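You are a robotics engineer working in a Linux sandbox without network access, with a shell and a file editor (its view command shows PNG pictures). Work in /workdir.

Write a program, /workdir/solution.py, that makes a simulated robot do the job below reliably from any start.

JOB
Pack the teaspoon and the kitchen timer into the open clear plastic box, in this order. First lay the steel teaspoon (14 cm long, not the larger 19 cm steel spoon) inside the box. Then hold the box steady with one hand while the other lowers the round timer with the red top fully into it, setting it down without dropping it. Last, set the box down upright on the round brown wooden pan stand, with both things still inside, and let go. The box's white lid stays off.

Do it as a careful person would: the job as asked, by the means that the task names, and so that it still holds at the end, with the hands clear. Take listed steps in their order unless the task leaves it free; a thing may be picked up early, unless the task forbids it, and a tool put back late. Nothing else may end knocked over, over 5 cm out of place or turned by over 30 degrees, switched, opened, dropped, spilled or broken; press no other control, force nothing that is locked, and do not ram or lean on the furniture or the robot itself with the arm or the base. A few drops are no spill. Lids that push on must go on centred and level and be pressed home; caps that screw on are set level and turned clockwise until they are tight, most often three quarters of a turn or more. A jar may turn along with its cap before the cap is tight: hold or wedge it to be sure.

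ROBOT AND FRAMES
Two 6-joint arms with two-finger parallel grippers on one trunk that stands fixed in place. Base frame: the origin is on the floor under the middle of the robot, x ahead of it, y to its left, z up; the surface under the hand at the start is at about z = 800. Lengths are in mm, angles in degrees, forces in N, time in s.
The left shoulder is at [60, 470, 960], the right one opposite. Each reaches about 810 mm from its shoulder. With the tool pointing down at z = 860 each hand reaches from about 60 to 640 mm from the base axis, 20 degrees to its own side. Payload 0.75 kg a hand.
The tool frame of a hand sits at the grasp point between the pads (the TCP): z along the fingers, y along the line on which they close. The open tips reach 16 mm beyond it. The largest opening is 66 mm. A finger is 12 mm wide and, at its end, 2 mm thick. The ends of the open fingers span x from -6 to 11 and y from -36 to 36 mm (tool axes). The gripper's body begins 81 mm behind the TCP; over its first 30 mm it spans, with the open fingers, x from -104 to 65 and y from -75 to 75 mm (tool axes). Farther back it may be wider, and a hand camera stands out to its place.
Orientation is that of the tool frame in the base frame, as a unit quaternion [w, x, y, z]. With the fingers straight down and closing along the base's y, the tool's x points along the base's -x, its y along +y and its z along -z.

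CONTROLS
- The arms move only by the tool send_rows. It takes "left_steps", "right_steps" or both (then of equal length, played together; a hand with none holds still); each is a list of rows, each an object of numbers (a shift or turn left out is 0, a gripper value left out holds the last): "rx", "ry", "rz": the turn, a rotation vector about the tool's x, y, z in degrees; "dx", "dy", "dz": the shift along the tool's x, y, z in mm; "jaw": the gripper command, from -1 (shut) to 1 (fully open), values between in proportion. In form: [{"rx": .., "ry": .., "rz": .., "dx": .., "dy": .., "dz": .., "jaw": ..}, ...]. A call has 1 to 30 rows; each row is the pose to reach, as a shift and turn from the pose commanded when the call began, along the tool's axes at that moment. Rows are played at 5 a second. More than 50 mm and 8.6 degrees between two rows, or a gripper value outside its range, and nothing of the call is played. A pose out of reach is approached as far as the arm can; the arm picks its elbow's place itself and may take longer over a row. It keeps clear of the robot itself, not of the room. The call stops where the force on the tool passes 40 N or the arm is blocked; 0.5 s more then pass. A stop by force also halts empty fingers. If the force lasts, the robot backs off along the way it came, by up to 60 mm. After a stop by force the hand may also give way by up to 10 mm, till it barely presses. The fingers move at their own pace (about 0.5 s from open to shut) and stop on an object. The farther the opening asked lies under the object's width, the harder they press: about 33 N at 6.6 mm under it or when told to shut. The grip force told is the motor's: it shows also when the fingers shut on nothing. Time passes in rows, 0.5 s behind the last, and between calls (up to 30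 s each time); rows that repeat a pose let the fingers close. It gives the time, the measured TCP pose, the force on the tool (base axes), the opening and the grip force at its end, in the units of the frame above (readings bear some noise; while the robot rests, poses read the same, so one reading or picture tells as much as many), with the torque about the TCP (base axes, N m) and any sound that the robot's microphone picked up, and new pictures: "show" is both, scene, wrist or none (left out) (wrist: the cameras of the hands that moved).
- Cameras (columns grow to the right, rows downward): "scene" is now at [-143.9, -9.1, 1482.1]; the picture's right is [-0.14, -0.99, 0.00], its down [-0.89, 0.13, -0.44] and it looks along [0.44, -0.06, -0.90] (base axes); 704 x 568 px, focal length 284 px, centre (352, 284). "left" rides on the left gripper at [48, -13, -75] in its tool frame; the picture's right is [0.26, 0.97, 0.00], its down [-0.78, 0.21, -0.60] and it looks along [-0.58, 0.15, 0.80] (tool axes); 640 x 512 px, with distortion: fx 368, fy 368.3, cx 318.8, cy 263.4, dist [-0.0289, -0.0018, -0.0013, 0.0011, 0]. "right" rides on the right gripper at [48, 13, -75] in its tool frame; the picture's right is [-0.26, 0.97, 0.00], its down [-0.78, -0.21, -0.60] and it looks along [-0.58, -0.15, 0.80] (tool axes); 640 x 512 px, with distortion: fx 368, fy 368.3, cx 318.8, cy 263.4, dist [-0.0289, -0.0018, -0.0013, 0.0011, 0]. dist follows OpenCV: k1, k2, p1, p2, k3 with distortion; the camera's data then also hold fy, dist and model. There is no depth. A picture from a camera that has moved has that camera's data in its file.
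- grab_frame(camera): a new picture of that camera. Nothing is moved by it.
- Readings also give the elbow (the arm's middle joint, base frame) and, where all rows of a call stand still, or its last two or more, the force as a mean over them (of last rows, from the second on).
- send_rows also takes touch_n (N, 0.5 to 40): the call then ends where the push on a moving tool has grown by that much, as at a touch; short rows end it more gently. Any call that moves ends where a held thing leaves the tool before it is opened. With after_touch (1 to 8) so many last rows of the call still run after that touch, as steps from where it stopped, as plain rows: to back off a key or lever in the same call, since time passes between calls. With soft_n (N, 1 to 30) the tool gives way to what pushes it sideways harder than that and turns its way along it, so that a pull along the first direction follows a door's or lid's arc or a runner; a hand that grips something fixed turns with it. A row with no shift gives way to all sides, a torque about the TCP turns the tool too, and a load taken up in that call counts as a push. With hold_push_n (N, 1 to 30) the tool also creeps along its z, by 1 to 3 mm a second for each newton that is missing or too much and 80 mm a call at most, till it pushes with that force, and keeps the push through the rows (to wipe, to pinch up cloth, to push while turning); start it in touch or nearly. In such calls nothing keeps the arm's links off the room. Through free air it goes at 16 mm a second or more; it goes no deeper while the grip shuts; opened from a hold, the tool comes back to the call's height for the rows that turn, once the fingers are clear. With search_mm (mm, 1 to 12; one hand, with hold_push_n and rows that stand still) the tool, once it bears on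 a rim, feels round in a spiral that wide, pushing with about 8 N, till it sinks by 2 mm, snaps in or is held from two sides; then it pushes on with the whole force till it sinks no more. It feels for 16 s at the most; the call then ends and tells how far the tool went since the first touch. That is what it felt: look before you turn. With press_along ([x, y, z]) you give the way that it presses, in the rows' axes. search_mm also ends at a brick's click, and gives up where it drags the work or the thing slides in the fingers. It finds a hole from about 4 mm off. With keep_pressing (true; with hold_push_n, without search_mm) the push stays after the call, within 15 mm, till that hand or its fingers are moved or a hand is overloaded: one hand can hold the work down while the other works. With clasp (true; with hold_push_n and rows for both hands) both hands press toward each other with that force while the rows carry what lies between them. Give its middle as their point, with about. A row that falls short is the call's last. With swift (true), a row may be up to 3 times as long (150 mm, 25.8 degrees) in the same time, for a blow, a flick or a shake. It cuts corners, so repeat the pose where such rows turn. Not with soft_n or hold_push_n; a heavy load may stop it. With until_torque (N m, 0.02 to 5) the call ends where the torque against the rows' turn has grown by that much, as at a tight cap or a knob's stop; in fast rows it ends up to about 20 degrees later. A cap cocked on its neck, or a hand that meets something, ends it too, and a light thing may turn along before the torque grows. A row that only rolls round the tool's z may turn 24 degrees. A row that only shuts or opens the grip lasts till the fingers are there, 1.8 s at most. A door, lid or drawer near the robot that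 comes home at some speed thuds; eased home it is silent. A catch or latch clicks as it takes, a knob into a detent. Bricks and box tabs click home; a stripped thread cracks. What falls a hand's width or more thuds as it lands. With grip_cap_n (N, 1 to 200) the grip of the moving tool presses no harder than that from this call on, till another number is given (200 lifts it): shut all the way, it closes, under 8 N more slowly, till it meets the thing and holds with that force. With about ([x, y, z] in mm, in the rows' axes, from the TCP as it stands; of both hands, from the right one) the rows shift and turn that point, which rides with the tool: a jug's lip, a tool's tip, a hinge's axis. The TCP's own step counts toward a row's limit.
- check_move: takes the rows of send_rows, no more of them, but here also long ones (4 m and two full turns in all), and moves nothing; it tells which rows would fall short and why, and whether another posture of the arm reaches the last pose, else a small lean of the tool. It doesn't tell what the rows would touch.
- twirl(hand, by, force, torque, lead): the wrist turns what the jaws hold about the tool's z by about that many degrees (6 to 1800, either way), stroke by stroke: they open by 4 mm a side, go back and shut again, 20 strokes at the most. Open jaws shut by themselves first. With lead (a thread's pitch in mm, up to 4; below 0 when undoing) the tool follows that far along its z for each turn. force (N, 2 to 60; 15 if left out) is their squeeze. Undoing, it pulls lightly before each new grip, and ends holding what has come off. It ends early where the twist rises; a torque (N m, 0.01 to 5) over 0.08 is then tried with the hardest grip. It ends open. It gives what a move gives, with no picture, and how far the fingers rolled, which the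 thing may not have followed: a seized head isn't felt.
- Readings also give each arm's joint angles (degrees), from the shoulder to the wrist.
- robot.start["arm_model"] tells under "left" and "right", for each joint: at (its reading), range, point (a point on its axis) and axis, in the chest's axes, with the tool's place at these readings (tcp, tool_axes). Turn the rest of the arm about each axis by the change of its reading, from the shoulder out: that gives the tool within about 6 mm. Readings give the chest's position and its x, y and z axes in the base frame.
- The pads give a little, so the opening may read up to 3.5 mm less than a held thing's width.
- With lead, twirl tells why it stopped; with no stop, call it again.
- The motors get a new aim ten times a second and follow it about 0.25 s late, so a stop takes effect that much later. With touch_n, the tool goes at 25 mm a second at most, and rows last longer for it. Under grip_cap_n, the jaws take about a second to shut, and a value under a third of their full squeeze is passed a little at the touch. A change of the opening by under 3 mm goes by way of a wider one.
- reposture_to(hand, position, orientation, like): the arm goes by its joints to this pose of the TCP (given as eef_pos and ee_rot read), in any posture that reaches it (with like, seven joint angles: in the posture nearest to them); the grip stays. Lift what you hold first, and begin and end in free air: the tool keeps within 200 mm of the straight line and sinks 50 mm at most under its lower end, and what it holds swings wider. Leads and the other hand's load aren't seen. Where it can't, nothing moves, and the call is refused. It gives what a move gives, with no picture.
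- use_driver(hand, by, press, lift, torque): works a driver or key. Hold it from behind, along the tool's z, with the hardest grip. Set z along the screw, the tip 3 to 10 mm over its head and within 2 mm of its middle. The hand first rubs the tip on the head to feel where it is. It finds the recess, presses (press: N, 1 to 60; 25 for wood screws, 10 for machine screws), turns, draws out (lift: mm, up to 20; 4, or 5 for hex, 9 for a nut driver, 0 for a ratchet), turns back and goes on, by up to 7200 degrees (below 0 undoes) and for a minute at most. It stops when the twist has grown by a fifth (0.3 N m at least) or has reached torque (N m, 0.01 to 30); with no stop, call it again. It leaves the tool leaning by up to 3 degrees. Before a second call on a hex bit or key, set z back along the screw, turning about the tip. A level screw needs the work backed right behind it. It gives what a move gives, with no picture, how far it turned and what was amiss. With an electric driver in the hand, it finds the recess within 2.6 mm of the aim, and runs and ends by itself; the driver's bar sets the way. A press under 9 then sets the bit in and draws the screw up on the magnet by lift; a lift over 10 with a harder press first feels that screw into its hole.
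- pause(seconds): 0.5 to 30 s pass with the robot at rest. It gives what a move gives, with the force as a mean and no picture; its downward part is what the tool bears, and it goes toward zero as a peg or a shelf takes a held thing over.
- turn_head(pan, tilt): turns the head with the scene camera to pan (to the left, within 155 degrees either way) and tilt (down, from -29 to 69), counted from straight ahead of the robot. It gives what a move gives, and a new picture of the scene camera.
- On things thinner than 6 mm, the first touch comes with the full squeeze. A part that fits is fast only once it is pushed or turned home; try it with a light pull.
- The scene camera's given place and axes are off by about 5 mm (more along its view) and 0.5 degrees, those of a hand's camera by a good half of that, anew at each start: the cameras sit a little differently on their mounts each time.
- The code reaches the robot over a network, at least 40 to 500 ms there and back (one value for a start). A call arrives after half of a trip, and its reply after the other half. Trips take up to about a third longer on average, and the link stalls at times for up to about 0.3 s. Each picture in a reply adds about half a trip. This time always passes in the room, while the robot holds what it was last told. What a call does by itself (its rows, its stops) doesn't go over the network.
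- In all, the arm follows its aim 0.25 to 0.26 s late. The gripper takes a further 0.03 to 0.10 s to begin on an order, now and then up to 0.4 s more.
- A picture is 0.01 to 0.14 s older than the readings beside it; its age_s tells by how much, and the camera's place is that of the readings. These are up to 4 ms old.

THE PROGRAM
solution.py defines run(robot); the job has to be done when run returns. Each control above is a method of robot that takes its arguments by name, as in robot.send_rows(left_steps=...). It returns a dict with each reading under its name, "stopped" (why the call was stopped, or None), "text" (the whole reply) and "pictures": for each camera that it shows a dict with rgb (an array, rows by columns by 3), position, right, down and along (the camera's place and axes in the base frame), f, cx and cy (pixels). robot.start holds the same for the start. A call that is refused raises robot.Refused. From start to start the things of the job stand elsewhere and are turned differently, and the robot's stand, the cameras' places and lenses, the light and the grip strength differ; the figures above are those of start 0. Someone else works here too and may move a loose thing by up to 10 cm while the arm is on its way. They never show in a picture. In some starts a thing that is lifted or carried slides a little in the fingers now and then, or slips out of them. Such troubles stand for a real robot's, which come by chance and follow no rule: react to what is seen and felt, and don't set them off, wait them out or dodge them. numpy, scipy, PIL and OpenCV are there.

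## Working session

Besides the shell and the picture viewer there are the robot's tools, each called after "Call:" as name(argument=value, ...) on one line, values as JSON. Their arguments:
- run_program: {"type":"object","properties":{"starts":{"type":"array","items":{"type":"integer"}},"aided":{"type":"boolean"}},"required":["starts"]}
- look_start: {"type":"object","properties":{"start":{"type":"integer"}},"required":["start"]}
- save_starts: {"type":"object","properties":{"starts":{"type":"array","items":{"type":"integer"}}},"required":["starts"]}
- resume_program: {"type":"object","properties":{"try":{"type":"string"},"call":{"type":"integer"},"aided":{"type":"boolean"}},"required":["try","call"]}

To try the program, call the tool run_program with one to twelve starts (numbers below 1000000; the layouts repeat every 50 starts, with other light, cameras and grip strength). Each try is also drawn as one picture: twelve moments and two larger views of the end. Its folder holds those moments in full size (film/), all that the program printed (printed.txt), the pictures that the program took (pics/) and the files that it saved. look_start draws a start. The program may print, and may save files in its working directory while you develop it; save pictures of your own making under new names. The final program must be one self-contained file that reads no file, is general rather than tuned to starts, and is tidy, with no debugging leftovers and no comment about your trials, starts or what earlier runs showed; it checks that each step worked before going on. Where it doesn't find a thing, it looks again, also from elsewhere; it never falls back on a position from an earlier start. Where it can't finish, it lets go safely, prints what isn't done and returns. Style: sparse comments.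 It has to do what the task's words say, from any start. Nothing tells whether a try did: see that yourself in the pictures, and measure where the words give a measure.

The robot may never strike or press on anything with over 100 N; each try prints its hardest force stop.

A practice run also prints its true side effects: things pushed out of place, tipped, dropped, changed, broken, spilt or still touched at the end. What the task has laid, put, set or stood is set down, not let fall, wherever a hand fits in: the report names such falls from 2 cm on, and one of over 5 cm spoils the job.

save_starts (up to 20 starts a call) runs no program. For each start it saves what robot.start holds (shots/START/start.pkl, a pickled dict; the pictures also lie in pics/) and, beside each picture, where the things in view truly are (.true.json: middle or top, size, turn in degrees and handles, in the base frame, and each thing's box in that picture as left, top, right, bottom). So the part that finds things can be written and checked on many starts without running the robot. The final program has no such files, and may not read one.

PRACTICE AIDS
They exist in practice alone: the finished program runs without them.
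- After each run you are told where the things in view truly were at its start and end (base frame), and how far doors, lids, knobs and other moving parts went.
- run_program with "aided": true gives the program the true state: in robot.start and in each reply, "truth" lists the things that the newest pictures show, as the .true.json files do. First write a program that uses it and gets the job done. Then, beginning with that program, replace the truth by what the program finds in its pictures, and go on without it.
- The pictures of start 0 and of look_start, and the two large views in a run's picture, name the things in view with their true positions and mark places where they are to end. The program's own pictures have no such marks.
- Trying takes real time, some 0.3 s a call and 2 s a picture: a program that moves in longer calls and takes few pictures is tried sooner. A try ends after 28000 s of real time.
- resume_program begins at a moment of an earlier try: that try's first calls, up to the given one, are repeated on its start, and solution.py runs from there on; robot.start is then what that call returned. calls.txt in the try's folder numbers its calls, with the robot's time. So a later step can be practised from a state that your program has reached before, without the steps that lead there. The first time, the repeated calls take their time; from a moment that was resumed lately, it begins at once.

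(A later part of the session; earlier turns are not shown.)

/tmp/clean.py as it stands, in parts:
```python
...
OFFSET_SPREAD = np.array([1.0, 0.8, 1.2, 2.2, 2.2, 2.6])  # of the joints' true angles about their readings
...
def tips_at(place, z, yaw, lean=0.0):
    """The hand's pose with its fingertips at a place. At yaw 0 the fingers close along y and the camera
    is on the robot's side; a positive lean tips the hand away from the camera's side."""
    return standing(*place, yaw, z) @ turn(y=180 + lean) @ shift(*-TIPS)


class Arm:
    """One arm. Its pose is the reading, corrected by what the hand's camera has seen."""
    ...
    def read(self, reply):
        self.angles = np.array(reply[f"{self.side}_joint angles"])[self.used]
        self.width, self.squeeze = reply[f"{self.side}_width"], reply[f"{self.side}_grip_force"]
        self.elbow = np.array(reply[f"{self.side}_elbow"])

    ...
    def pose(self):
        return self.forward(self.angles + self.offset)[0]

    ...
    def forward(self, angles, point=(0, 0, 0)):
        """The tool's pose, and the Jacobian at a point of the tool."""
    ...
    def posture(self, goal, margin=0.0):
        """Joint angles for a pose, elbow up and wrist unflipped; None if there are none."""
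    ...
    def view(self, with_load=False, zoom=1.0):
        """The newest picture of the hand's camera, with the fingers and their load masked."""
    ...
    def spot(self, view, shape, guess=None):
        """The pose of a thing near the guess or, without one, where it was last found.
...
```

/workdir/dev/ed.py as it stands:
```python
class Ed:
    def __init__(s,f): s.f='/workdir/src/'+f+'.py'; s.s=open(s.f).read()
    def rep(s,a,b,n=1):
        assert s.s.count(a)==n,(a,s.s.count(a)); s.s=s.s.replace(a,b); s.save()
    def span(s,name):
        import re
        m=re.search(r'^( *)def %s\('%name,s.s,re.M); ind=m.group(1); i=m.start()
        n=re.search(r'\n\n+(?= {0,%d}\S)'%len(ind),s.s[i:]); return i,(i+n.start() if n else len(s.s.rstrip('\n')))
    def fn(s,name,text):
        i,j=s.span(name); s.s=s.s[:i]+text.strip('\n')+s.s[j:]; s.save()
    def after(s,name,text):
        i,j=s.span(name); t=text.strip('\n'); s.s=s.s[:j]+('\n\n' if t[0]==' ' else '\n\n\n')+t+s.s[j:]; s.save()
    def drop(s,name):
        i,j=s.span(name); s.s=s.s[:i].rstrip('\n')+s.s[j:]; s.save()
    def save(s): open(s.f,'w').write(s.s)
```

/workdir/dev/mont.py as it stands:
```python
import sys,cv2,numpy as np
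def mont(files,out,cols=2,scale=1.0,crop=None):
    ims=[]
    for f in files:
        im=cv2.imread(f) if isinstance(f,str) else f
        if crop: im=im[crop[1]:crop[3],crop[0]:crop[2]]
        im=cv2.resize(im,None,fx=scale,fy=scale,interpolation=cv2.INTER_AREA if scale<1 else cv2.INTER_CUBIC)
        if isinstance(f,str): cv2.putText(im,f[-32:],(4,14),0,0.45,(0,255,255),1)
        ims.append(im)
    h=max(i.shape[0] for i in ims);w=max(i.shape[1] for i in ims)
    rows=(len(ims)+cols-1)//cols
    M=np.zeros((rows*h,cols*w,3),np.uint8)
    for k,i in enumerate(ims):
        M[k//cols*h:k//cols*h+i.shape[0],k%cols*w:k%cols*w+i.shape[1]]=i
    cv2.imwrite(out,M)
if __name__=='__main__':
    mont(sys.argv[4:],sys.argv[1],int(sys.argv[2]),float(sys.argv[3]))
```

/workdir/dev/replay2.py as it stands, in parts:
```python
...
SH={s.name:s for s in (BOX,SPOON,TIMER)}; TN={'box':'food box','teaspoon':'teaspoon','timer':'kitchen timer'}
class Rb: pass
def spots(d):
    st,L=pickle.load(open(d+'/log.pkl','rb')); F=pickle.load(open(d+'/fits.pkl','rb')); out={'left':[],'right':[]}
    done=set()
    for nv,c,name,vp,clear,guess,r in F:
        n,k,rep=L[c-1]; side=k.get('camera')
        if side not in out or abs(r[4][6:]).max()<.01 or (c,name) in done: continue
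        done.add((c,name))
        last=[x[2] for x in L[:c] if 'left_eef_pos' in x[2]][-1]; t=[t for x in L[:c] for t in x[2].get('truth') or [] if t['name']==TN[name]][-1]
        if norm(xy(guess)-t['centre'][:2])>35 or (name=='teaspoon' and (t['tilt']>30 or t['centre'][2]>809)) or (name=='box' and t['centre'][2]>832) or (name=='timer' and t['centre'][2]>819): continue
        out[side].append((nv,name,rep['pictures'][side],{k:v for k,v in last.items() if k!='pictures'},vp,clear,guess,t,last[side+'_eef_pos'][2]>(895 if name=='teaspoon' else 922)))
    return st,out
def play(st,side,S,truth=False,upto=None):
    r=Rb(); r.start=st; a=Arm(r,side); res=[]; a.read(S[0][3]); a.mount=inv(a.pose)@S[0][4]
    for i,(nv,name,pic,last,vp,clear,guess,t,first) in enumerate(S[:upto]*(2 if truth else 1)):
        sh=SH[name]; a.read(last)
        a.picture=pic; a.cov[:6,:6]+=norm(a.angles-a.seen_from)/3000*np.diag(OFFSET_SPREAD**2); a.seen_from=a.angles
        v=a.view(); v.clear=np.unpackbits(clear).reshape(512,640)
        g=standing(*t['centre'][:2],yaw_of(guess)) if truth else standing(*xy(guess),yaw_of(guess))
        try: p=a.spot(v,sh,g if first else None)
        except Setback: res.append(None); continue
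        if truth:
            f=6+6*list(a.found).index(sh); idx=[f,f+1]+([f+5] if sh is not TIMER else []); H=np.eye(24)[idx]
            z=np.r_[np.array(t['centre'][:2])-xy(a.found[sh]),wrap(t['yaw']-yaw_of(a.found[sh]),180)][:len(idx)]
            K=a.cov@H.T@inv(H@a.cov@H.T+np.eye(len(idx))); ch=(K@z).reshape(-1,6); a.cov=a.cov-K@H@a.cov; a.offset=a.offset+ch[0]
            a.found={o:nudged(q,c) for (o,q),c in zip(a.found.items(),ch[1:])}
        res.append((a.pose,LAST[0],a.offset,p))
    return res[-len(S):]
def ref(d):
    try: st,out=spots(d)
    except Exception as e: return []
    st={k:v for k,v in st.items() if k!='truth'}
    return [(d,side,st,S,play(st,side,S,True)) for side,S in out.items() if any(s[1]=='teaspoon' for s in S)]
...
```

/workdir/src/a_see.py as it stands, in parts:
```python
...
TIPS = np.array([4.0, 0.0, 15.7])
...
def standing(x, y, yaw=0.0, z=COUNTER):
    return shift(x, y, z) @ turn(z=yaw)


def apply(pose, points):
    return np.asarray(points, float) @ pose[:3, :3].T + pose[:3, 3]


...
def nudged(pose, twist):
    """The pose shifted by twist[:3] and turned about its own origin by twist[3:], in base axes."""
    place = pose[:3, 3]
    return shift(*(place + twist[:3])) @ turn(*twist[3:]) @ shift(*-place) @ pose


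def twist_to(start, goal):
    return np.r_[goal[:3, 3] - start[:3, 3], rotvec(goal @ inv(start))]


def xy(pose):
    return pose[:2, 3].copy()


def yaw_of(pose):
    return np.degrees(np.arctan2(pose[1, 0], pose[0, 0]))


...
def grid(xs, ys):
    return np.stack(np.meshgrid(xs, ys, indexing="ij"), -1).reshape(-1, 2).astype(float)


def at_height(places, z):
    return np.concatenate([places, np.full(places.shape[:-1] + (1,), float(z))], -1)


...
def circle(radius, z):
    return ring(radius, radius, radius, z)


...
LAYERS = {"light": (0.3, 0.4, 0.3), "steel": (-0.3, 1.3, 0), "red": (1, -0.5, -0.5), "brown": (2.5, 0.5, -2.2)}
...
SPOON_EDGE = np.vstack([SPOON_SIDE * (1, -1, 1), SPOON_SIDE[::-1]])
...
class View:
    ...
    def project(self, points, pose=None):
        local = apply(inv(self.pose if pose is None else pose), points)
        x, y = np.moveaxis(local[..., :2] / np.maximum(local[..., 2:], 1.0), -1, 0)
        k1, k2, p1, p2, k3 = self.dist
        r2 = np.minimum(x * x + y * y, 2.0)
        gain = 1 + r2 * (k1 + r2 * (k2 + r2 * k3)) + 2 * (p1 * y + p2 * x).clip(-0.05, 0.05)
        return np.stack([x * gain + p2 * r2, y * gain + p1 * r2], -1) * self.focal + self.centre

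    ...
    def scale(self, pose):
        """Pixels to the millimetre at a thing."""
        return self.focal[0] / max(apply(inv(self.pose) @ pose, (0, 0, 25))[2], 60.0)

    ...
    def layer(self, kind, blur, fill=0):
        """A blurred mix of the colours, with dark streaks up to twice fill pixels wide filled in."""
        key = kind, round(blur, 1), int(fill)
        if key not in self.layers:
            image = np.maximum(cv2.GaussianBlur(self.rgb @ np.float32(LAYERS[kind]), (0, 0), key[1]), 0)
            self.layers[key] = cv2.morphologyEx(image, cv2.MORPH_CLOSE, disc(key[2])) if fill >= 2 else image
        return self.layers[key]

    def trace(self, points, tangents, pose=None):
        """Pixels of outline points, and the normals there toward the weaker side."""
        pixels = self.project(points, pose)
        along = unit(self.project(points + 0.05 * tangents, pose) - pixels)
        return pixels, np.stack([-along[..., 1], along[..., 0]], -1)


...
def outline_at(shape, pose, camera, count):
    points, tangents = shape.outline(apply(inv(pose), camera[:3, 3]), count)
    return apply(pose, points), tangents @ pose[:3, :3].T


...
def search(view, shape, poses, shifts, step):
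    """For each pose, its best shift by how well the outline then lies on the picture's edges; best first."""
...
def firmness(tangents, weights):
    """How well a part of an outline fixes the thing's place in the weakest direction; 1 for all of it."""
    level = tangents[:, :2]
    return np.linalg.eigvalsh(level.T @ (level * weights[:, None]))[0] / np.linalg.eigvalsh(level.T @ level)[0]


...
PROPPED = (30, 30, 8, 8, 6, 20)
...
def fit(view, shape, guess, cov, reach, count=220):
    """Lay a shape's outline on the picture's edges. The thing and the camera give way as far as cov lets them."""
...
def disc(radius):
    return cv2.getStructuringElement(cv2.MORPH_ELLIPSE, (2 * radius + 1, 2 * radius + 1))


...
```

View /tmp/m.png

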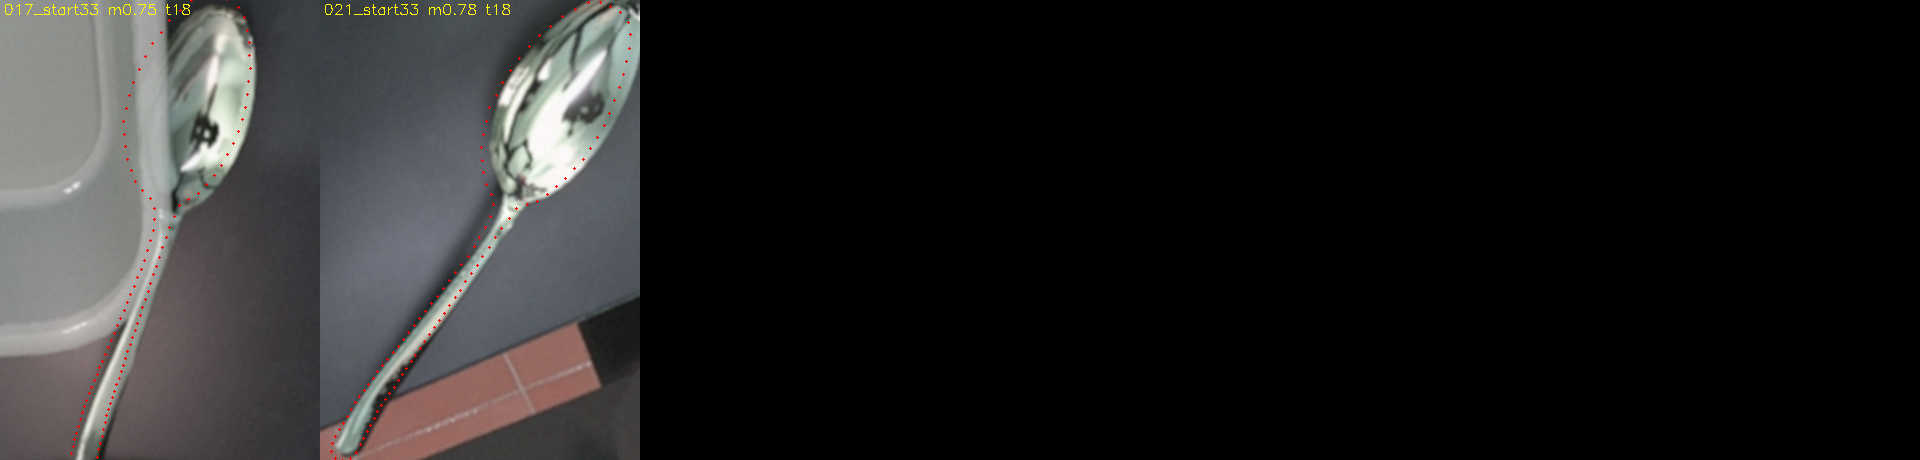

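```bash
cd /workdir; cat > dev/rstress.py <<'E'
import sys; sys.path.insert(0,'/workdir/dev')
import replay2 as M
from replay2 import *
R=pickle.load(open('/tmp/REF.pkl','rb'))
def one(a):
    k,name,var=a; exec(var,vars(M)); d,side,st,S,ref=R[k]; rng=np.random.default_rng(k); out=[]
    I=[j for j,s in enumerate(S) if s[1]==name and s[-1] and ref[j] is not None]
    if not I: return []
    rb=Rb(); rb.start=st
    for rep in range(4):
        i=I[rep%len(I)]; s=S[i]
        arm=Arm(rb,side); arm.read(S[0][3]); arm.mount=inv(arm.pose)@S[0][4]; arm.read(s[3]); arm.picture=s[2]
        arm.offset=ref[i][2]+1.4*OFFSET_SPREAD*rng.normal(size=6); z0=(arm.tips-apply(ref[i][0],TIPS))[2]
        v=arm.view(); v.clear=np.unpackbits(s[5]).reshape(512,640)
        g=standing(*(xy(ref[i][3])+6*rng.normal(size=2)),yaw_of(ref[i][3])+2*rng.normal())
        off=norm(xy(arm.pose@inv(ref[i][0])@ref[i][3])-xy(g))
        try: p=arm.spot(v,SH[name],g); out.append((d[5:],z0,off,(arm.tips-apply(ref[i][0],TIPS))[2],M.LAST[0]))
        except Setback: out.append((d[5:],z0,off,np.nan,0))
    return out
if __name__=='__main__':
    from multiprocessing import Pool
    for var in sys.argv[2:]:
        O=sum(Pool(2).map(one,[(k,sys.argv[1],var) for k in range(len(R))]),[]); A=np.array([o[1:] for o in O])
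        print(var,len(A),'z0 rms %.1f z rms %.1f none %d gross %d'%(A[:,0].std(),np.sqrt(np.nanmean(A[:,2]**2)),np.isnan(A[:,2]).sum(),(abs(A[:,2])>7).sum()))
        print('   ',*['%s z0 %.0f off %.0f z %.0f m%.2f;'%o for o in O if not abs(o[3])<7])
E
time python3 dev/rstress.py teaspoon SPOON.streaks=0 SPOON.streaks=3 | cut -c1-1200;  python3 dev/rstress.py box pass | cut -c1-1200
```

```text
SPOON.streaks=0 200 z0 rms 12.8 z rms 2.5 none 10 gross 2
    015_start8 z0 26 off 54 z 11 m0.84; 016_start18 z0 30 off 71 z nan m0.00; 016_start18 z0 -6 off 49 z nan m0.00; 016_start20 z0 10 off 57 z nan m0.00; 017_start27 z0 16 off 57 z nan m0.00; 017_start27 z0 49 off 25 z 26 m0.71; 019_start2073 z0 18 off 63 z nan m0.00; 019_start38 z0 21 off 65 z nan m0.00; 019_start76 z0 -30 off 47 z nan m0.00; 019_start82 z0 4 off 59 z nan m0.00; 020_start21 z0 28 off 42 z nan m0.00; 022_start133 z0 19 off 65 z nan m0.00;
SPOON.streaks=3 200 z0 rms 12.8 z rms 3.8 none 9 gross 2
    016_start18 z0 30 off 71 z nan m0.00; 016_start18 z0 -6 off 49 z nan m0.00; 016_start20 z0 10 off 57 z nan m0.00; 017_start27 z0 16 off 57 z nan m0.00; 017_start27 z0 49 off 25 z 32 m0.72; 019_start2073 z0 18 off 63 z 38 m0.60; 019_start38 z0 21 off 65 z nan m0.00; 019_start76 z0 -30 off 47 z nan m0.00; 019_start82 z0 4 off 59 z nan m0.00; 020_start21 z0 28 off 42 z nan m0.00; 022_start133 z0 19 off 65 z nan m0.00;
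pass 192 z0 rms 13.5 z rms 8.3 none 13 gross 38
    015_start13 z0 17 off 68 z 11 m0.54; 015_start15 z0 11 off 45 z 8 m0.77; 015_start15 z0 31 off 27 z 15 m0.98; 015_start16 z0 24 off 20 z 13 m0.83; 015_start19 z0 2 off 23 z -9 m0.84; 015_start19 z0 -18 off 11 z -36 m0.84; 015_start8 z0 40 off 55 z nan m0.00; 016_start18 z0 33 off 79 z nan m0.00; 016_start24 z0 -9 off 66 z nan m0.00; 016_start25 z0 23 off 53 z 12 m0.55; 016_start25 z0 -17 off 51 z nan m0.00; 017_start26 z0 -10 off 51 z -10 m1.00; 017_start26 z0 8 off 39 z -8 m1.00; 017_start27 z0 27 off 57 z nan m0.00; 017_start27 z0 44 off 32 z nan m0.00; 017_start28 z0 4 off 40 z 9 m0.86; 017_start28 z0 -1 off 53 z nan m0.00; 017_start29 z0 20 off 32 z 12 m0.75; 017_start30 z0 -23 off 30 z -9 m0.94; 017_start30 z0 28 off 21 z 15 m1.00; 017_start31 z0 -18 off 15 z -19 m0.65; 017_start32 z0 23 off 39 z 8 m1.00; 017_start32 z0 -12 off 43 z -13 m0.54; 017_start33 z0 -24 off 13 z -18 m0.64; 017_start34 z0 20 off 50 z 11 m1.00; 017_start34 z0 20 off 11 z 9 m0.83; 019_start1058 z0 25 off 24 z 18 m0.53; 019_start2073 z0 17 off 62 z 15 m0.74; 019_start2073 z0 13 off 4 z 10 m1.00; 019_start2073 z0 16 off 12 z 12 m0.80; 019_start37 z0 -0 off 32 z -29 m0.89; 019_start37 z0 -15 off 22 z -2
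real	0m23.756s
user	0m43.558s
sys	0m1.021s
```

```bash
cd /workdir/dev; python3 - <<'E'
from ed import Ed
Ed('a_see').rep('''    def layer(self, kind, blur, fill=0):
        """A blurred mix of the colours, with dark streaks up to twice fill pixels wide filled in."""
        key = kind, round(blur, 1), int(fill)
        if key not in self.layers:
            image = np.maximum(cv2.GaussianBlur(self.rgb @ np.float32(LAYERS[kind]), (0, 0), key[1]), 0)
            self.layers[key] = cv2.morphologyEx(image, cv2.MORPH_CLOSE, disc(key[2])) if fill >= 2 else image
        return self.layers[key]
''','''    def layer(self, kind, blur):
        key = kind, round(blur, 1)
        if key not in self.layers:
            self.layers[key] = np.maximum(cv2.GaussianBlur(self.rgb @ np.float32(LAYERS[kind]), (0, 0), key[1]), 0)
        return self.layers[key]
''',1)
Ed('a_see').rep('''    def __init__(self, name, layer, outline, solid, streaks=0.0):
        self.name, self.layer, self.outline, self.solid = name, layer, outline, solid
        self.streaks = streaks  # half the width of the dark reflections on it
''','''    def __init__(self, name, layer, outline, solid):
        self.name, self.layer, self.outline, self.solid = name, layer, outline, solid
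''',1)
Ed('a_see').rep('spoon_outline, SPOON_EDGE, streaks=3.0)','spoon_outline, SPOON_EDGE)',1)
Ed('a_see').rep(", shape.streaks * scale)",")",2)
E
cd ..; cat > /tmp/a.py <<'E'
import sys; sys.path.insert(0,'/workdir/dev')
from replay2 import *
A=[]
for d in sorted(glob.glob('runs/01[5679]_*')+glob.glob('runs/02*')):
    try: st,out=spots(d)
    except Exception: continue
    for side,S in out.items():
        if len(S)<2: continue
        r=play(st,side,S,False,5); s=S[0]; rr=[x for x in r if x is not None]
        if r[0] is None: print(d,side,'none'); continue
        rb=Rb(); rb.start=st; a=Arm(rb,side); a.read(s[3]); p0=a.pose; a.offset=rr[-1][2]
        A.append((d[5:],side,s[1],*(xy(p0@inv(r[0][0])@r[0][3])-xy(s[6])),(apply(p0,TIPS)-a.tips)[2],(apply(r[0][0],TIPS)-a.tips)[2],r[0][1],*a.offset))
B=np.array([a[3:] for a in A]); print(len(B),B.std(0),abs(B).max(0),B.mean(0))
for a in A:
    if max(abs(a[3]),abs(a[4]))>30 or abs(a[6])>4 or a[7]<.8: print(*a[:3],np.array(a[3:8]))
E
python3 /tmp/a.py | head -40
```

```text
runs/019_start39 right none
98 [7.9 8.5 3.  1.6 0.1 0.1 0.3 0.4 2.1 1.4 1.8] [17.3 24.2 17.7 10.7  1.   0.4  0.8  0.9  7.2  4.2  3.9] [ 1.3 -2.9 -1.   0.7  0.9 -0.  -0.1 -0.   0.3 -0.   0.1]
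015_start13 right box [-10.9  -3.4  -1.7   2.    0.8]
016_start23 left box [ 10.  -20.9  17.7  10.7   1. ]
017_start33 right box [  5.4 -11.1  -3.1   0.8   0.8]
017_start36 left box [-2.6  4.3 -0.9 -0.1  0.6]
021_start33 right box [ 5.9 -9.8 -3.6  0.8  0.8]
```

```bash
cd /workdir; cat > /tmp/a.py <<'E'
import sys; sys.path.insert(0,'/workdir/dev')
from replay2 import *
def f(d):
    A=[]
    try: st,out=spots(d)
    except Exception: return []
    for side,S in out.items():
        if len(S)<2: continue
        r=play(st,side,S,True); rr=[x for x in r if x is not None]
        rb=Rb(); rb.start=st; a=Arm(rb,side); a.read(S[1][3]); p0=a.tips; a.offset=rr[-1][2]
        A.append((d[5:],side,len(S),*(a.tips-p0),*a.offset))
    return A
from multiprocessing import Pool
A=sum(Pool(2).map(f,sorted(glob.glob('runs/01[5679]_*')+glob.glob('runs/02*'))),[])
B=np.array([a[3:] for a in A if a[2]>3]); print(len(B),'\n',B.std(0),'\n',abs(B).max(0),'\n',B.mean(0)); print(np.corrcoef(B[:,3:].T))
for a in A:
    if abs(a[5])>6 or a[0]=='016_start23': print(*a[:3],np.array(a[3:]))
E
python3 /tmp/a.py | head -40; grep -n -A8 "== take_box.*left" runs/016_start23/log.txt | cut -c1-170 | head -14; grep -n -A8 "== take_box.*left" runs/017_start36/log.txt | cut -c1-170 | head -14
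```

```text
90 
 [3.2 5.  2.8 1.  0.6 1.  2.3 1.7 2.3] 
 [13.  20.1 18.5  2.5  1.8  2.9  8.2  3.8  6.7] 
 [-0.4  0.1  0.5 -0.  -0.1  0.1  0.2 -0.2 -0.2]
[[ 1.   0.   0.1 -0.8 -0.5  0.3]
 [ 0.   1.  -1.  -0.5  0.8  0.1]
 [ 0.1 -1.   1.   0.3 -0.9 -0.1]
 [-0.8 -0.5  0.3  1.   0.  -0.3]
 [-0.5  0.8 -0.9  0.   1.  -0.1]
 [ 0.3  0.1 -0.1 -0.3 -0.1  1. ]]
016_start23 left 4 [-10.6   6.  -18.5   1.8   1.8  -2.9  -8.2   3.8   6.7]
016_start23 right 12 [ 1.4 -1.3 -2.7  0.2  0.4 -0.3 -1.   0.2 -0.5]
017_start27 left 2 [ 1.6  3.3  6.4 -1.5  0.1 -0.6  3.   2.4 -2.4]
019_start2073 left 2 [ -3.9   8.7 -14.8   1.7   1.2  -1.8  -7.7   2.8   5.6]
84:== take_box #74 left
85-  #75 l move to [367. -21. 925.] err [ 0.9  3.1 -4.4] 
86-  v020 #76 box m0.70 s0.58 f0.50 d [ 3.8 -1.8  0.  -0.  -0.   0.8] cam [ -2.7   4.2 -15.6   3.2   1.7  -0.2]
87-  v021 #76 box m1.00 s0.56 f0.56 d [  8.6 -12.5   1.9  -6.9   1.2   0.9] cam [-1.1  2.2 -7.9  1.6  0.  -0.5]
88-  #77 l move to [376.  -8. 893.] err [-0.5 -0.7 -1.5] 
89-  v022 #78 box m0.09 s0.57 f0.07 d [-6.1  7.7  0.3  1.2  1.1 -0.5] cam [-2.4  1.1  0.3  0.7  1.2 -0.7]
90-SETBACK the box is not where it was
91-TRUTH #78  | d box [336, -16, 830] y85 t0 | spoon [334, -15, 811] y72 t13 | timer [400, -318, 817] y55 t0 0.0
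92-== survey #80
--
98:== take_box #82 left
99-  #83 l move to [375. -33. 925.] err [ 3.1  3.7 -4.2] 
100-  v025 #84 box m0.74 s1.00 f0.54 d [-0.9 20.6  0.  -0.   0.  -0.4] cam [-2.   4.9 -7.4  3.7  0.2 -0.4]
101-  v026 #84 box m0.99 s1.00 f0.98 d [ 1.1  2.1  0.3 -6.5 -0.   0.6] cam [-0.5  0.6 -1.1  0.5  0.1 -0.1]
75:== take_box #74 left
76-  #75 l move to [353. -15. 925.] err [ 0.7  0.2 -0.9] 
77-  v019 #76 box m0.57 s1.00 f0.46 d [-17.3  11.4  -0.   -0.   -0.    1.4] cam [-2.5  2.8 -1.   1.4  3.1  0.9]
78-  v020 #76 box m0.51 s1.00 f0.35 d [-2.1 16.9  0.3  5.4 -2.9  1.7] cam [ 0.1 -0.8  1.5 -0.5  0.3  0.3]
79-  #77 l move to [335.  18. 883.] err [-0.6  2.6 -4. ] 
80-  v021 #78 box m0.73 s0.45 f0.40 d [ 2.4 -3.1 -0.  -0.  -0.   0.4] cam [ 0.6  1.8  0.5  0.  -1.   1. ]
81-TRUTH #78    before | d box [308, -6, 830] y-93 t0 | spoon [309, -6, 811] y78 t0 | timer [397, -225, 817] y-157 t0 0.0
82-TRUTH #79 l jaw 26 w 26.1 | d box [308, -6, 830] y-93 t0 | spoon [309, -6, 811] y78 t0 | timer [397, -225, 817] y-157 t0 0.0
83-  #80 l move to [337.  15. 842.] err [ 0.6 -0.6  2.5] 
```

```bash
cd /workdir; d=runs/017_start36; e=runs/019_start2073; grep -A12 "== take_box.*left" $e/log.txt | cut -c1-170 | head -14; python3 dev/mont.py /tmp/m.png 3 0.9 $d/v019* $d/v021* runs/016_start23/v025*
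```

```text
== take_box #84 left
  #85 l move to [372. -18. 925.] err [ 1.9  2.8 -4.2] 
  v019 #86 box m0.69 s0.76 f0.47 d [ -0.5 -22.5   0.    0.   -0.    0.5] cam [ 0.3 -1.9 -7.2 -1.2  2.1  1.1]
  v020 #86 box m0.96 s0.57 f0.55 d [  2.3 -15.9   1.8  -6.9   1.9   0.1] cam [-1.4  1.9 -7.5  1.6 -0.  -0.7]
  #87 l move to [371. -20. 883.] err [-1.3  0.1  0. ] 
  v021 #88 box m0.76 s0.53 f0.46 d [-0.5  5.   0.   0.  -0.  -0.8] cam [-2.3 -1.3 -0.  -0.1  0.2 -1.5]
TRUTH #88    before | d box [336, -20, 830] y86 t0 | spoon [336, -20, 811] y76 t18 | timer [400, -318, 817] y55 t0 0.0
TRUTH #89 l jaw 26 w 26.0 | d box [336, -20, 830] y86 t0 | spoon [336, -20, 811] y76 t18 | timer [400, -318, 817] y55 t0 0.0
  #90 l move to [372. -15. 842.] err [-0.4  0.1 -2. ] 
  #90 trim err [-0.4  0.1]
TRUTH #90    before | d box [336, -20, 830] y86 t0 | spoon [336, -20, 811] y76 t18 | timer [400, -318, 817] y55 t0 0.0
TRUTH #96 l jaw 0 w 2.6 | d box [334, -20, 831] y86 t1 | spoon [335, -20, 812] y76 t18 | timer [400, -318, 817] y55 t0 0.0
== lower_timer #96
```

View /tmp/m.png

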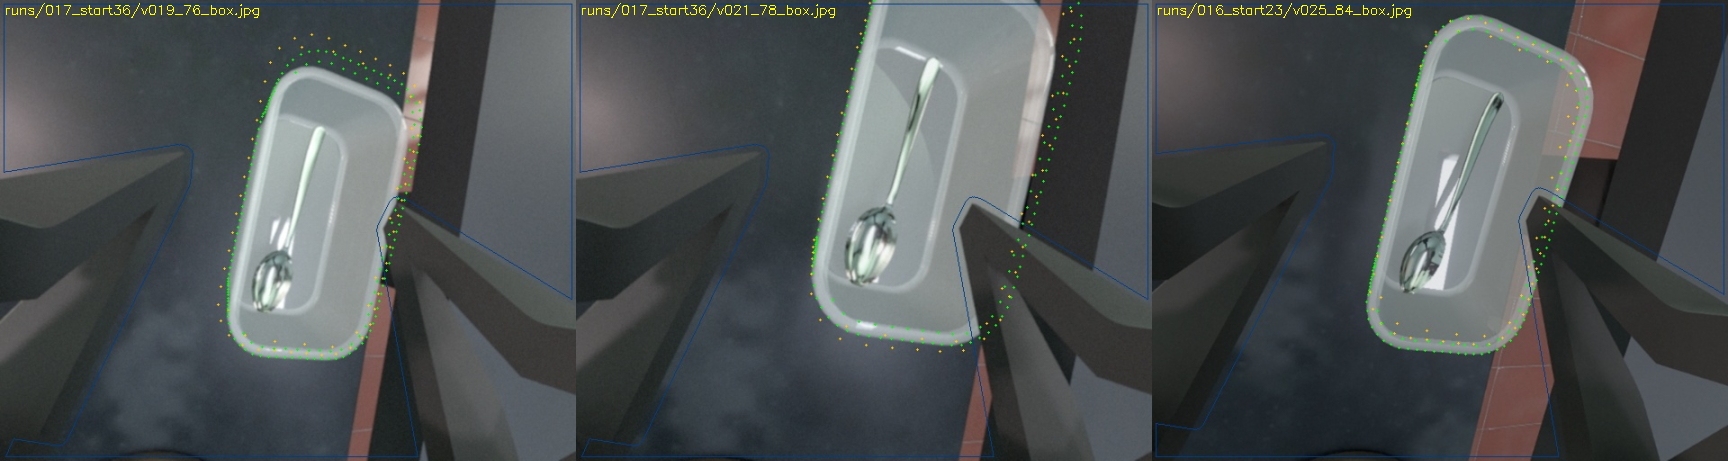

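```bash
cd /workdir; cat > /tmp/a.py <<'E'
import sys; sys.path.insert(0,'/workdir/dev')
from replay2 import *
def f(d):
    A=[]
    try: st,out=spots(d)
    except Exception: return []
    for side,S in out.items():
        if len(S)<2: continue
        r=play(st,side,S,True); rr=[x for x in r if x is not None]
        rb=Rb(); rb.start=st; a=Arm(rb,side); p0=a.pose; a.offset=rr[-1][2]; e=twist_to(p0,a.pose); o=a.offset; a.offset=np.zeros(6)
        q=a.posture(tips_at((370,100*a.outward),840,0)); e2=twist_to(a.forward(q)[0],a.forward(q+o)[0])
        A.append((d[5:],side,len(S),*e,*e2[:3],min(x[1] for x in rr),*o))
    return A
from multiprocessing import Pool
A=sum(Pool(2).map(f,sorted(glob.glob('runs/01[5679]_*')+glob.glob('runs/02*'))),[])
B=np.array([a[3:] for a in A if a[2]>4]); print(len(B),'\n',B.std(0),'\n',abs(B).max(0),'\n',B.mean(0)); print(np.percentile(norm(B[:,3:6],axis=1),[5,25,50,75,95,100]))
for a in sorted(A,key=lambda a:(int(a[0].split('start')[1])%50,a[1])):
    if int(a[0].split('start')[1])%50 in (23,36,33,27) or norm(a[6:9])>6.5: print(*a[:3],np.array(a[3:12]),'m%.2f'%a[12],np.array(a[13:]))
E
python3 /tmp/a.py | head -50
```

```text
86 
 [3.  4.2 1.6 1.6 1.8 2.1 2.4 4.5 1.6 0.1 0.9 0.6 0.9 2.  1.6 2.2] 
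 [ 9.9 18.7  5.3  3.8  4.7  4.5  9.6 18.2  5.   1.   2.5  1.5  2.5  6.2  3.8  4.7] 
 [-0.4 -0.3  0.5 -0.1  0.  -0.2 -0.1 -0.2  0.7  0.8 -0.  -0.1  0.1  0.2 -0.3 -0.3]
[1.2 1.9 2.8 3.7 5.3 6.5]
016_start23 left 4 [ 9.9  8.2  1.6  5.9 -6.4  6.4  9.2  6.6  0. ] m0.99 [ 1.8  1.8 -2.9 -8.2  3.8  6.7]
019_start2073 left 2 [ 9.1  9.4  1.6  6.1 -5.2  4.7  7.7  7.2 -0.1] m0.88 [ 1.7  1.2 -1.8 -7.7  2.8  5.6]
016_start23 right 12 [ 2.2 -1.1 -1.4 -1.  -0.4  0.7  1.3 -1.  -2.3] m0.78 [ 0.2  0.4 -0.3 -1.   0.2 -0.5]
019_start2073 right 12 [ 2.6 -1.9 -0.3 -1.  -0.6  0.8  2.3 -1.4 -0.8] m0.80 [ 0.1  0.2 -0.3 -1.1  0.2 -0.7]
017_start27 left 2 [-2.6  6.5  2.4  0.2  3.5 -1.8 -1.5  5.7  2.1] m0.96 [-1.5  0.1 -0.6  3.   2.4 -2.4]
017_start27 right 12 [-2.3  3.4  1.3  1.  -0.1  1.  -1.4  4.6  1.8] m0.77 [ 0.3 -0.3  0.1  0.5 -0.8 -0.6]
022_start127 right 12 [-3.1  1.4  2.3  0.7  0.5  1.9 -1.9  3.   2.6] m0.72 [ 0.1 -0.2 -0.2  0.8  0.1 -1.6]
017_start33 left 14 [ 1.8 -1.3 -0.9  0.9 -1.5  0.8 -0.2 -2.4 -0.9] m0.79 [ 0.8  0.   0.1 -1.7 -0.7  1.5]
019_start83 left 7 [ 2.  -1.6 -0.7  0.9 -1.5  0.6 -0.7 -3.3 -0.8] m0.90 [ 0.9  0.1  0.  -1.7 -0.7  1.3]
021_start33 left 11 [ 1.5 -1.1 -0.6  0.9 -1.5  0.5 -0.3 -2.3 -0.4] m0.80 [ 0.8 -0.   0.2 -1.7 -0.7  1.3]
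022_start133 left 7 [ 1.4 -0.9 -1.1  0.9 -1.4 -0.3 -1.2 -2.6 -0.7] m0.90 [ 0.9 -0.1  0.3 -1.6 -0.8  0.5]
017_start33 right 5 [-0.3  2.1  0.8 -0.3 -1.7  0.5  0.5  2.8  0.7] m0.78 [ 0.8  0.1 -0.3 -1.7 -0.3 -0.1]
019_start83 right 5 [ 0.5  2.5  0.   0.1 -1.4  0.8  0.9  2.5  0.1] m0.83 [ 0.6 -0.   0.  -1.3 -0.7 -0.5]
021_start33 right 9 [ 0.5  1.9  0.  -0.3 -1.9  0.6  0.7  1.9  0. ] m0.78 [ 0.8 -0.   0.  -1.9 -0.6 -0.2]
022_start133 right 5 [ 0.5  1.9  0.7 -0.4 -1.4  1.3  0.9  2.6  0.5] m0.77 [ 0.7  0.2 -0.5 -1.5 -0.1 -0.8]
017_start36 left 2 [2.9 7.4 1.5 1.1 1.1 2.8 3.4 6.8 1. ] m0.57 [-0.9  0.4 -0.8  0.3  2.   1.9]
017_start36 right 12 [ 2.8  1.1 -1.8 -1.3 -2.4 -0.9  0.8  1.2 -2.4] m0.80 [ 1.   0.5 -0.3 -2.7 -0.2  1.6]
```

```bash
cd /workdir; cp -r src /tmp/src_before; python3 - <<'E'
s=open('dev/rstress.py').read()
s=s.replace("arm=Arm(rb,side); arm.read(S[0][3])","arm=Arm(rb,side); J=inv(arm.forward(arm.angles)[1]); arm.read(S[0][3])")
s=s.replace("1.4*OFFSET_SPREAD*rng.normal(size=6)","J@((4,5,2,3.5,3.5,3.5)*rng.normal(size=6))")
s=s.replace("abs(A[:,2])>7","abs(A[:,2])>5").replace("abs(o[3])<7","abs(o[3])<5")
open('dev/rstress.py','w').write(s)
E
echo BEFORE; for n in teaspoon box timer; do python3 dev/rstress.py $n pass | cut -c1-200|head -1; done
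cd dev; python3 - <<'E'
from ed import Ed
Ed('b_arm').rep('''OFFSET_SPREAD = np.array([1.0, 0.8, 1.2, 2.2, 2.2, 2.6])  # of the joints' true angles about their readings
''','''HAND_ERROR = (5, 5, 3, 3, 3, 3)  # the spread of a hand's true pose about its reading
JOINT_DRIFT = (0.18, 0.15, 0.22, 0.4, 0.4, 0.5)  # how much the joints' errors change over 100 degrees of travel
''',1)
Ed('b_arm').rep('''        self.cov = np.diag(np.r_[OFFSET_SPREAD, PROPPED * 3] ** 2)  # of the offsets and the poses found
        self.read(start)
''','''        self.read(start)
        errors = np.linalg.pinv(self.forward(self.angles)[1]) * HAND_ERROR
        self.cov = block_diag(errors @ errors.T, np.diag(np.square(PROPPED * 3)))  # of the offsets and the poses found
''',1)
Ed('b_arm').rep("/ 3000 * np.diag(OFFSET_SPREAD ** 2)","/ 100 * np.diag(np.square(JOINT_DRIFT))",1)
Ed('a_see').rep("from scipy.ndimage","from scipy.linalg import block_diag\nfrom scipy.ndimage",1)
E
cd ..; sed -i 's|/3000\*np.diag(OFFSET_SPREAD\*\*2)|/100*np.diag(np.square(JOINT_DRIFT))|' dev/replay2.py
echo PRIOR; for n in teaspoon box timer; do python3 dev/rstress.py $n pass | cut -c1-200|head -1; done
cd dev; python3 - <<'E'
from ed import Ed
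Ed('a_see').rep('''def search(view, shape, poses, shifts, step):''','''def search(view, shape, poses, shifts, step, sway=np.zeros(6)):''',1)
Ed('a_see').rep('''    scale, ranked = view.scale(poses[0]), []
    gap = max(1.2, round(0.7 * step * scale))
''','''    camera, ranked = nudged(view.pose, sway), []
    gap = max(1.2, round(0.7 * step * view.scale(poses[0])))
''',1)
Ed('a_see').rep('''        points, tangents = outline_at(shape, pose, view.pose, 72)
        normals = view.trace(points, tangents)[1] * gap
        pixels = view.project(points + shifts[:, None])
''','''        points, tangents = outline_at(shape, pose, camera, 72)
        normals = view.trace(points, tangents, camera)[1] * gap
        pixels = view.project(points + shifts[:, None], camera)
''',1)
Ed('a_see').rep("def fit(view, shape, guess, cov, reach, count=220):","def fit(view, shape, guess, cov, reach, sway=np.zeros(6), count=220):",1)
Ed('a_see').rep("inv(cov), np.zeros(12)","inv(cov), np.r_[np.zeros(6), sway]",1)
Ed('a_see').rep('''def locate(view''','''def sways(cov):
    """Twists of the camera to start from, where it may be farther off than a fit can bridge."""
    weights = np.array([1, 1, 1, 3, 3, 3])
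    variances, directions = np.linalg.eigh(cov[6:, 6:] * np.outer(weights, weights))
    steps = 1.5 * (directions * np.sqrt(abs(variances))).T[variances > 50][-3:] / weights
    return [signs @ steps for signs in product((0, 1, -1), repeat=len(steps))]


def locate(view''',1)
Ed('a_see').rep('''    ranked = search(view, shape, poses, at_height(grid(span, span), 0), step)
    fits = [fit(view, shape, pose, cov, 1.5 * step) for _, pose in ranked[:3]]
''','''    ranked = [(score, pose, sway) for sway in sways(cov)
              for score, pose in search(view, shape, poses, at_height(grid(span, span), 0), step, sway)[:3]]
    ranked.sort(key=lambda entry: -entry[0])
    fits = [fit(view, shape, pose, cov, 1.5 * step, sway) for _, pose, sway in ranked[:6]]
''',1)
Ed('a_see').rep("from contextlib import suppress\n","from contextlib import suppress\nfrom itertools import product\n",1)
E
cd ..; echo SWAY; time (for n in teaspoon box timer; do python3 dev/rstress.py $n pass | cut -c1-900; done)
```

```text
BEFORE
pass 200 z0 rms 6.1 z rms 1.8 none 0 gross 3
pass 192 z0 rms 7.0 z rms 5.8 none 2 gross 17
pass 48 z0 rms 3.4 z rms 1.7 none 0 gross 2
PRIOR
pass 200 z0 rms 6.1 z rms 1.5 none 0 gross 2
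pass 192 z0 rms 7.0 z rms 3.0 none 2 gross 13
pass 48 z0 rms 3.4 z rms 1.6 none 0 gross 2
SWAY
pass 200 z0 rms 6.1 z rms 1.9 none 0 gross 1
    022_start133 z0 12 off 15 z 22 m0.86;
pass 192 z0 rms 7.0 z rms 2.1 none 0 gross 5
    015_start16 z0 0 off 30 z -5 m1.00; 015_start19 z0 -4 off 11 z -12 m0.69; 015_start19 z0 1 off 9 z -6 m0.79; 017_start26 z0 4 off 21 z -6 m1.00; 022_start111 z0 -8 off 15 z -16 m0.83;
pass 48 z0 rms 3.4 z rms 0.5 none 0 gross 0
   
real	4m7.060s
user	7m43.506s
sys	0m1.652s
```

```bash
cd /workdir; cat > /tmp/a.py <<'E'
import sys; sys.path.insert(0,'/workdir/dev')
from rstress import *
_fit=M.fit; LOG=[]
def fit(view,shape,guess,cov,reach,*a):
    r=_fit(view,shape,guess,cov,reach,*a); LOG.append('m%.2f f%.2f s%.0f z%.0f'%(r.match,r.firm,r.twists[6:]@inv(cov[6:,6:])@r.twists[6:],r.twists[8])); return r
M.fit=fit
_spot=Arm.spot; ALL=[]; VS=[]
def spot(s,v,sh,*a):
    LOG.clear(); r=_spot(s,v,sh,*a); ALL.append(list(LOG)); im=(255*(v.rgb[...,::-1]/255)**.8).astype(np.uint8).copy()
    cv2.drawContours(im,cv2.findContours(v.clear,cv2.RETR_LIST,cv2.CHAIN_APPROX_SIMPLE)[0],-1,(140,60,0),1)
    for p in v.project(outline_at(sh,r,v.pose,120)[0]): cv2.circle(im,tuple(p.round().astype(int).tolist()),1,(0,255,0),-1)
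    VS.append(im); return r
Arm.spot=spot; T=[]
for nm,sh in (('022_start133','teaspoon'),('015_start19','box'),('022_start111','box')):
    k=[i for i,r in enumerate(R) if r[0].endswith(nm)][0]; ALL.clear(); VS.clear()
    for o,l,im in zip(one((k,sh,'pass')),ALL,VS):
        if abs(o[3])>7: print(o[0],np.array(o[1:]),l[:14]); T.append(im)
cv2.imwrite('/tmp/m.png',np.hstack(T))
E
python3 /tmp/a.py | cut -c1-500
```

```text
022_start133 [12.  15.  21.5  0.9] ['m0.86 f0.60 s8 z10', 'm0.86 f0.60 s7 z10', 'm0.86 f0.60 s8 z10', 'm0.86 f0.60 s8 z9', 'm0.86 f0.60 s8 z10', 'm0.79 f0.36 s2 z11', 'm0.90 f0.91 s6 z-14', 'm0.90 f0.94 s8 z-16', 'm0.90 f0.94 s6 z-14', 'm0.79 f0.57 s11 z11', 'm0.90 f0.94 s6 z-14', 'm0.90 f0.94 s7 z-15']
015_start19 [ -3.7  11.3 -12.2   0.7] ['m0.69 f0.19 s2 z-5', 'm0.68 f0.18 s2 z-5', 'm0.66 f0.18 s2 z-5', 'm0.68 f0.18 s2 z-5', 'm0.66 f0.18 s2 z-5', 'm0.68 f0.18 s2 z-5', 'm0.78 f0.19 s1 z-3', 'm0.80 f0.19 s1 z-3', 'm0.78 f0.19 s1 z-3', 'm0.86 f0.21 s1 z-3', 'm0.88 f0.21 s1 z-3', 'm0.86 f0.21 s1 z-3']
022_start111 [ -8.5  14.6 -16.2   0.8] ['m0.82 f0.24 s2 z-5', 'm0.73 f0.21 s3 z-7', 'm0.83 f0.23 s5 z-8', 'm0.83 f0.25 s3 z-7', 'm0.73 f0.21 s3 z-7', 'm0.75 f0.22 s3 z-7', 'm0.78 f0.20 s2 z-5', 'm0.76 f0.20 s2 z-5', 'm0.75 f0.18 s2 z-5', 'm0.77 f0.20 s2 z-5', 'm0.73 f0.20 s2 z-5', 'm0.71 f0.19 s2 z-5', 'm0.84 f0.20 s2 z-6', 'm0.87 f0.22 s2 z-6']
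```

View /tmp/m.png

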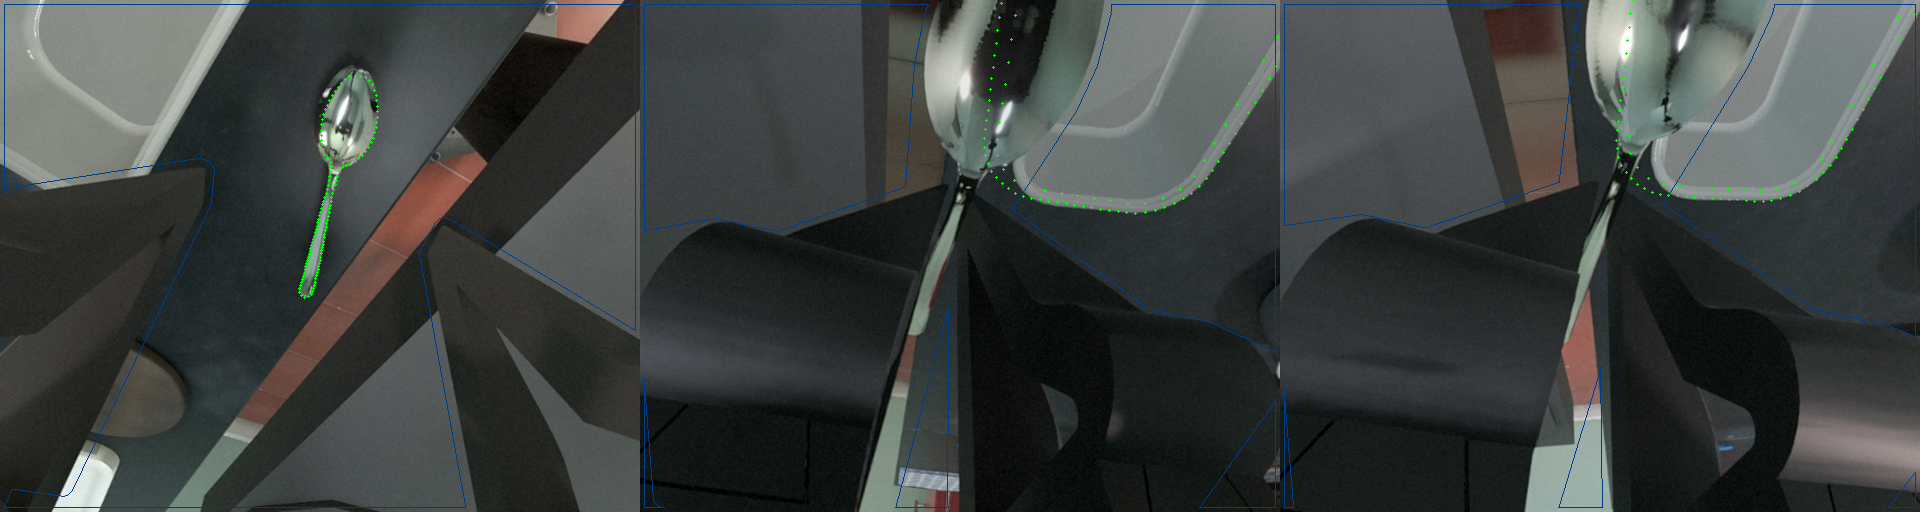

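```bash
cd /workdir/dev; python3 - <<'E'
from ed import Ed
Ed('a_see').rep('''    weights = np.array([1, 1, 1, 3, 3, 3])
    variances, directions = np.linalg.eigh(cov[6:, 6:] * np.outer(weights, weights))
    steps = 1.5 * (directions * np.sqrt(abs(variances))).T[variances > 50][-3:] / weights
''','''    weights = np.array([0, 0, 1, 3, 3, 0])  # only height and tilt change how a thing looks
    variances, directions = np.linalg.eigh(cov[6:, 6:] * np.outer(weights, weights))
    wide = variances > 50
    steps = 1.5 * (directions[:, wide] / np.sqrt(variances[wide])).T * weights @ cov[6:, 6:]
''',1)
Ed('a_see').rep('''    ranked = [(score, pose, sway) for sway in sways(cov)
              for score, pose in search(view, shape, poses, at_height(grid(span, span), 0), step, sway)[:3]]
    ranked.sort(key=lambda entry: -entry[0])
    fits = [fit(view, shape, pose, cov, 1.5 * step, sway) for _, pose, sway in ranked[:6]]
''','''    fits = [fit(view, shape, pose, cov, 1.5 * step, sway) for sway in sways(cov)
            for _, pose in search(view, shape, poses, at_height(grid(span, span), 0), step, sway)[:3]]
''',1)
Ed('a_see').rep("result.match + 0.5 * result.firm)","result.match + 0.5 * result.firm - result.strain)",1)
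Ed('a_see').rep('"pose match seen firm twists cov"','"pose match seen firm strain twists cov"',1)
Ed('a_see').rep("firmness(tangents, matched), state, inv(information))","firmness(tangents, matched), 0.006 * state[6:] @ inv(cov[6:, 6:]) @ state[6:], state, inv(information))",1)
Ed('b_arm').rep("result.match - 0.006 * result.twists[6:] @ inv(prior[6:, 6:]) @ result.twists[6:]","result.match - result.strain",1)
E
cd ..; sed -i 's/abs(r\[4\]\[6:\])/abs(r[-2][6:])/' dev/replay2.py; time (python3 dev/replay2.py 2>&1 | sed 's/np.float64//g' | cut -c1-250 | head -20; for n in teaspoon box timer; do python3 dev/rstress.py $n pass | cut -c1-900; done)
```

```text
50
runs/015_start8 left [('te', (0.99)), ('te', (0.96)), ('bo', (0.7)), ('bo', (1.0)), ('bo', (0.91)), ('bo', (1.0)), ('bo', (0.95))]
runs/016_start23 right [('te', (0.97)), ('te', (0.98)), ('bo', (1.0)), ('bo', (1.0)), ('bo', (1.0)), ('bo', (1.0)), ('bo', (0.98)), ('bo', (0.78)), ('ti', (1.0)), ('ti', (1.0)), ('ti', (1.0)), ('bo', None)]
runs/019_start82 right [('te', (0.96)), ('te', (0.99)), ('bo', (0.94)), ('bo', (1.0)), ('bo', (1.0)), ('bo', (0.8)), ('bo', (0.92)), ('bo', (0.8)), ('ti', (1.0)), ('ti', (1.0)), ('ti', (1.0)), ('bo', None)]
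runs/022_start127 right [('te', (0.98)), ('te', (0.71)), ('te', (0.82)), ('te', (0.87)), ('te', (0.87)), ('te', (0.92)), ('te', (0.91)), ('te', (0.93)), ('te', (0.91)), ('te', (0.93)), ('te', (0.9)), ('te', (0.95))]
pass 200 z0 rms 6.1 z rms 1.0 none 0 gross 0
   
pass 192 z0 rms 7.0 z rms 2.1 none 0 gross 4
    015_start19 z0 -4 off 11 z -12 m0.75; 015_start19 z0 1 off 9 z -10 m0.74; 019_start83 z0 -7 off 28 z -5 m1.00; 022_start111 z0 -8 off 15 z -16 m0.86;
pass 48 z0 rms 3.4 z rms 1.0 none 0 gross 1
    019_start38 z0 6 off 18 z 6 m1.00;
real	4m27.649s
user	8m19.475s
sys	0m5.495s
```

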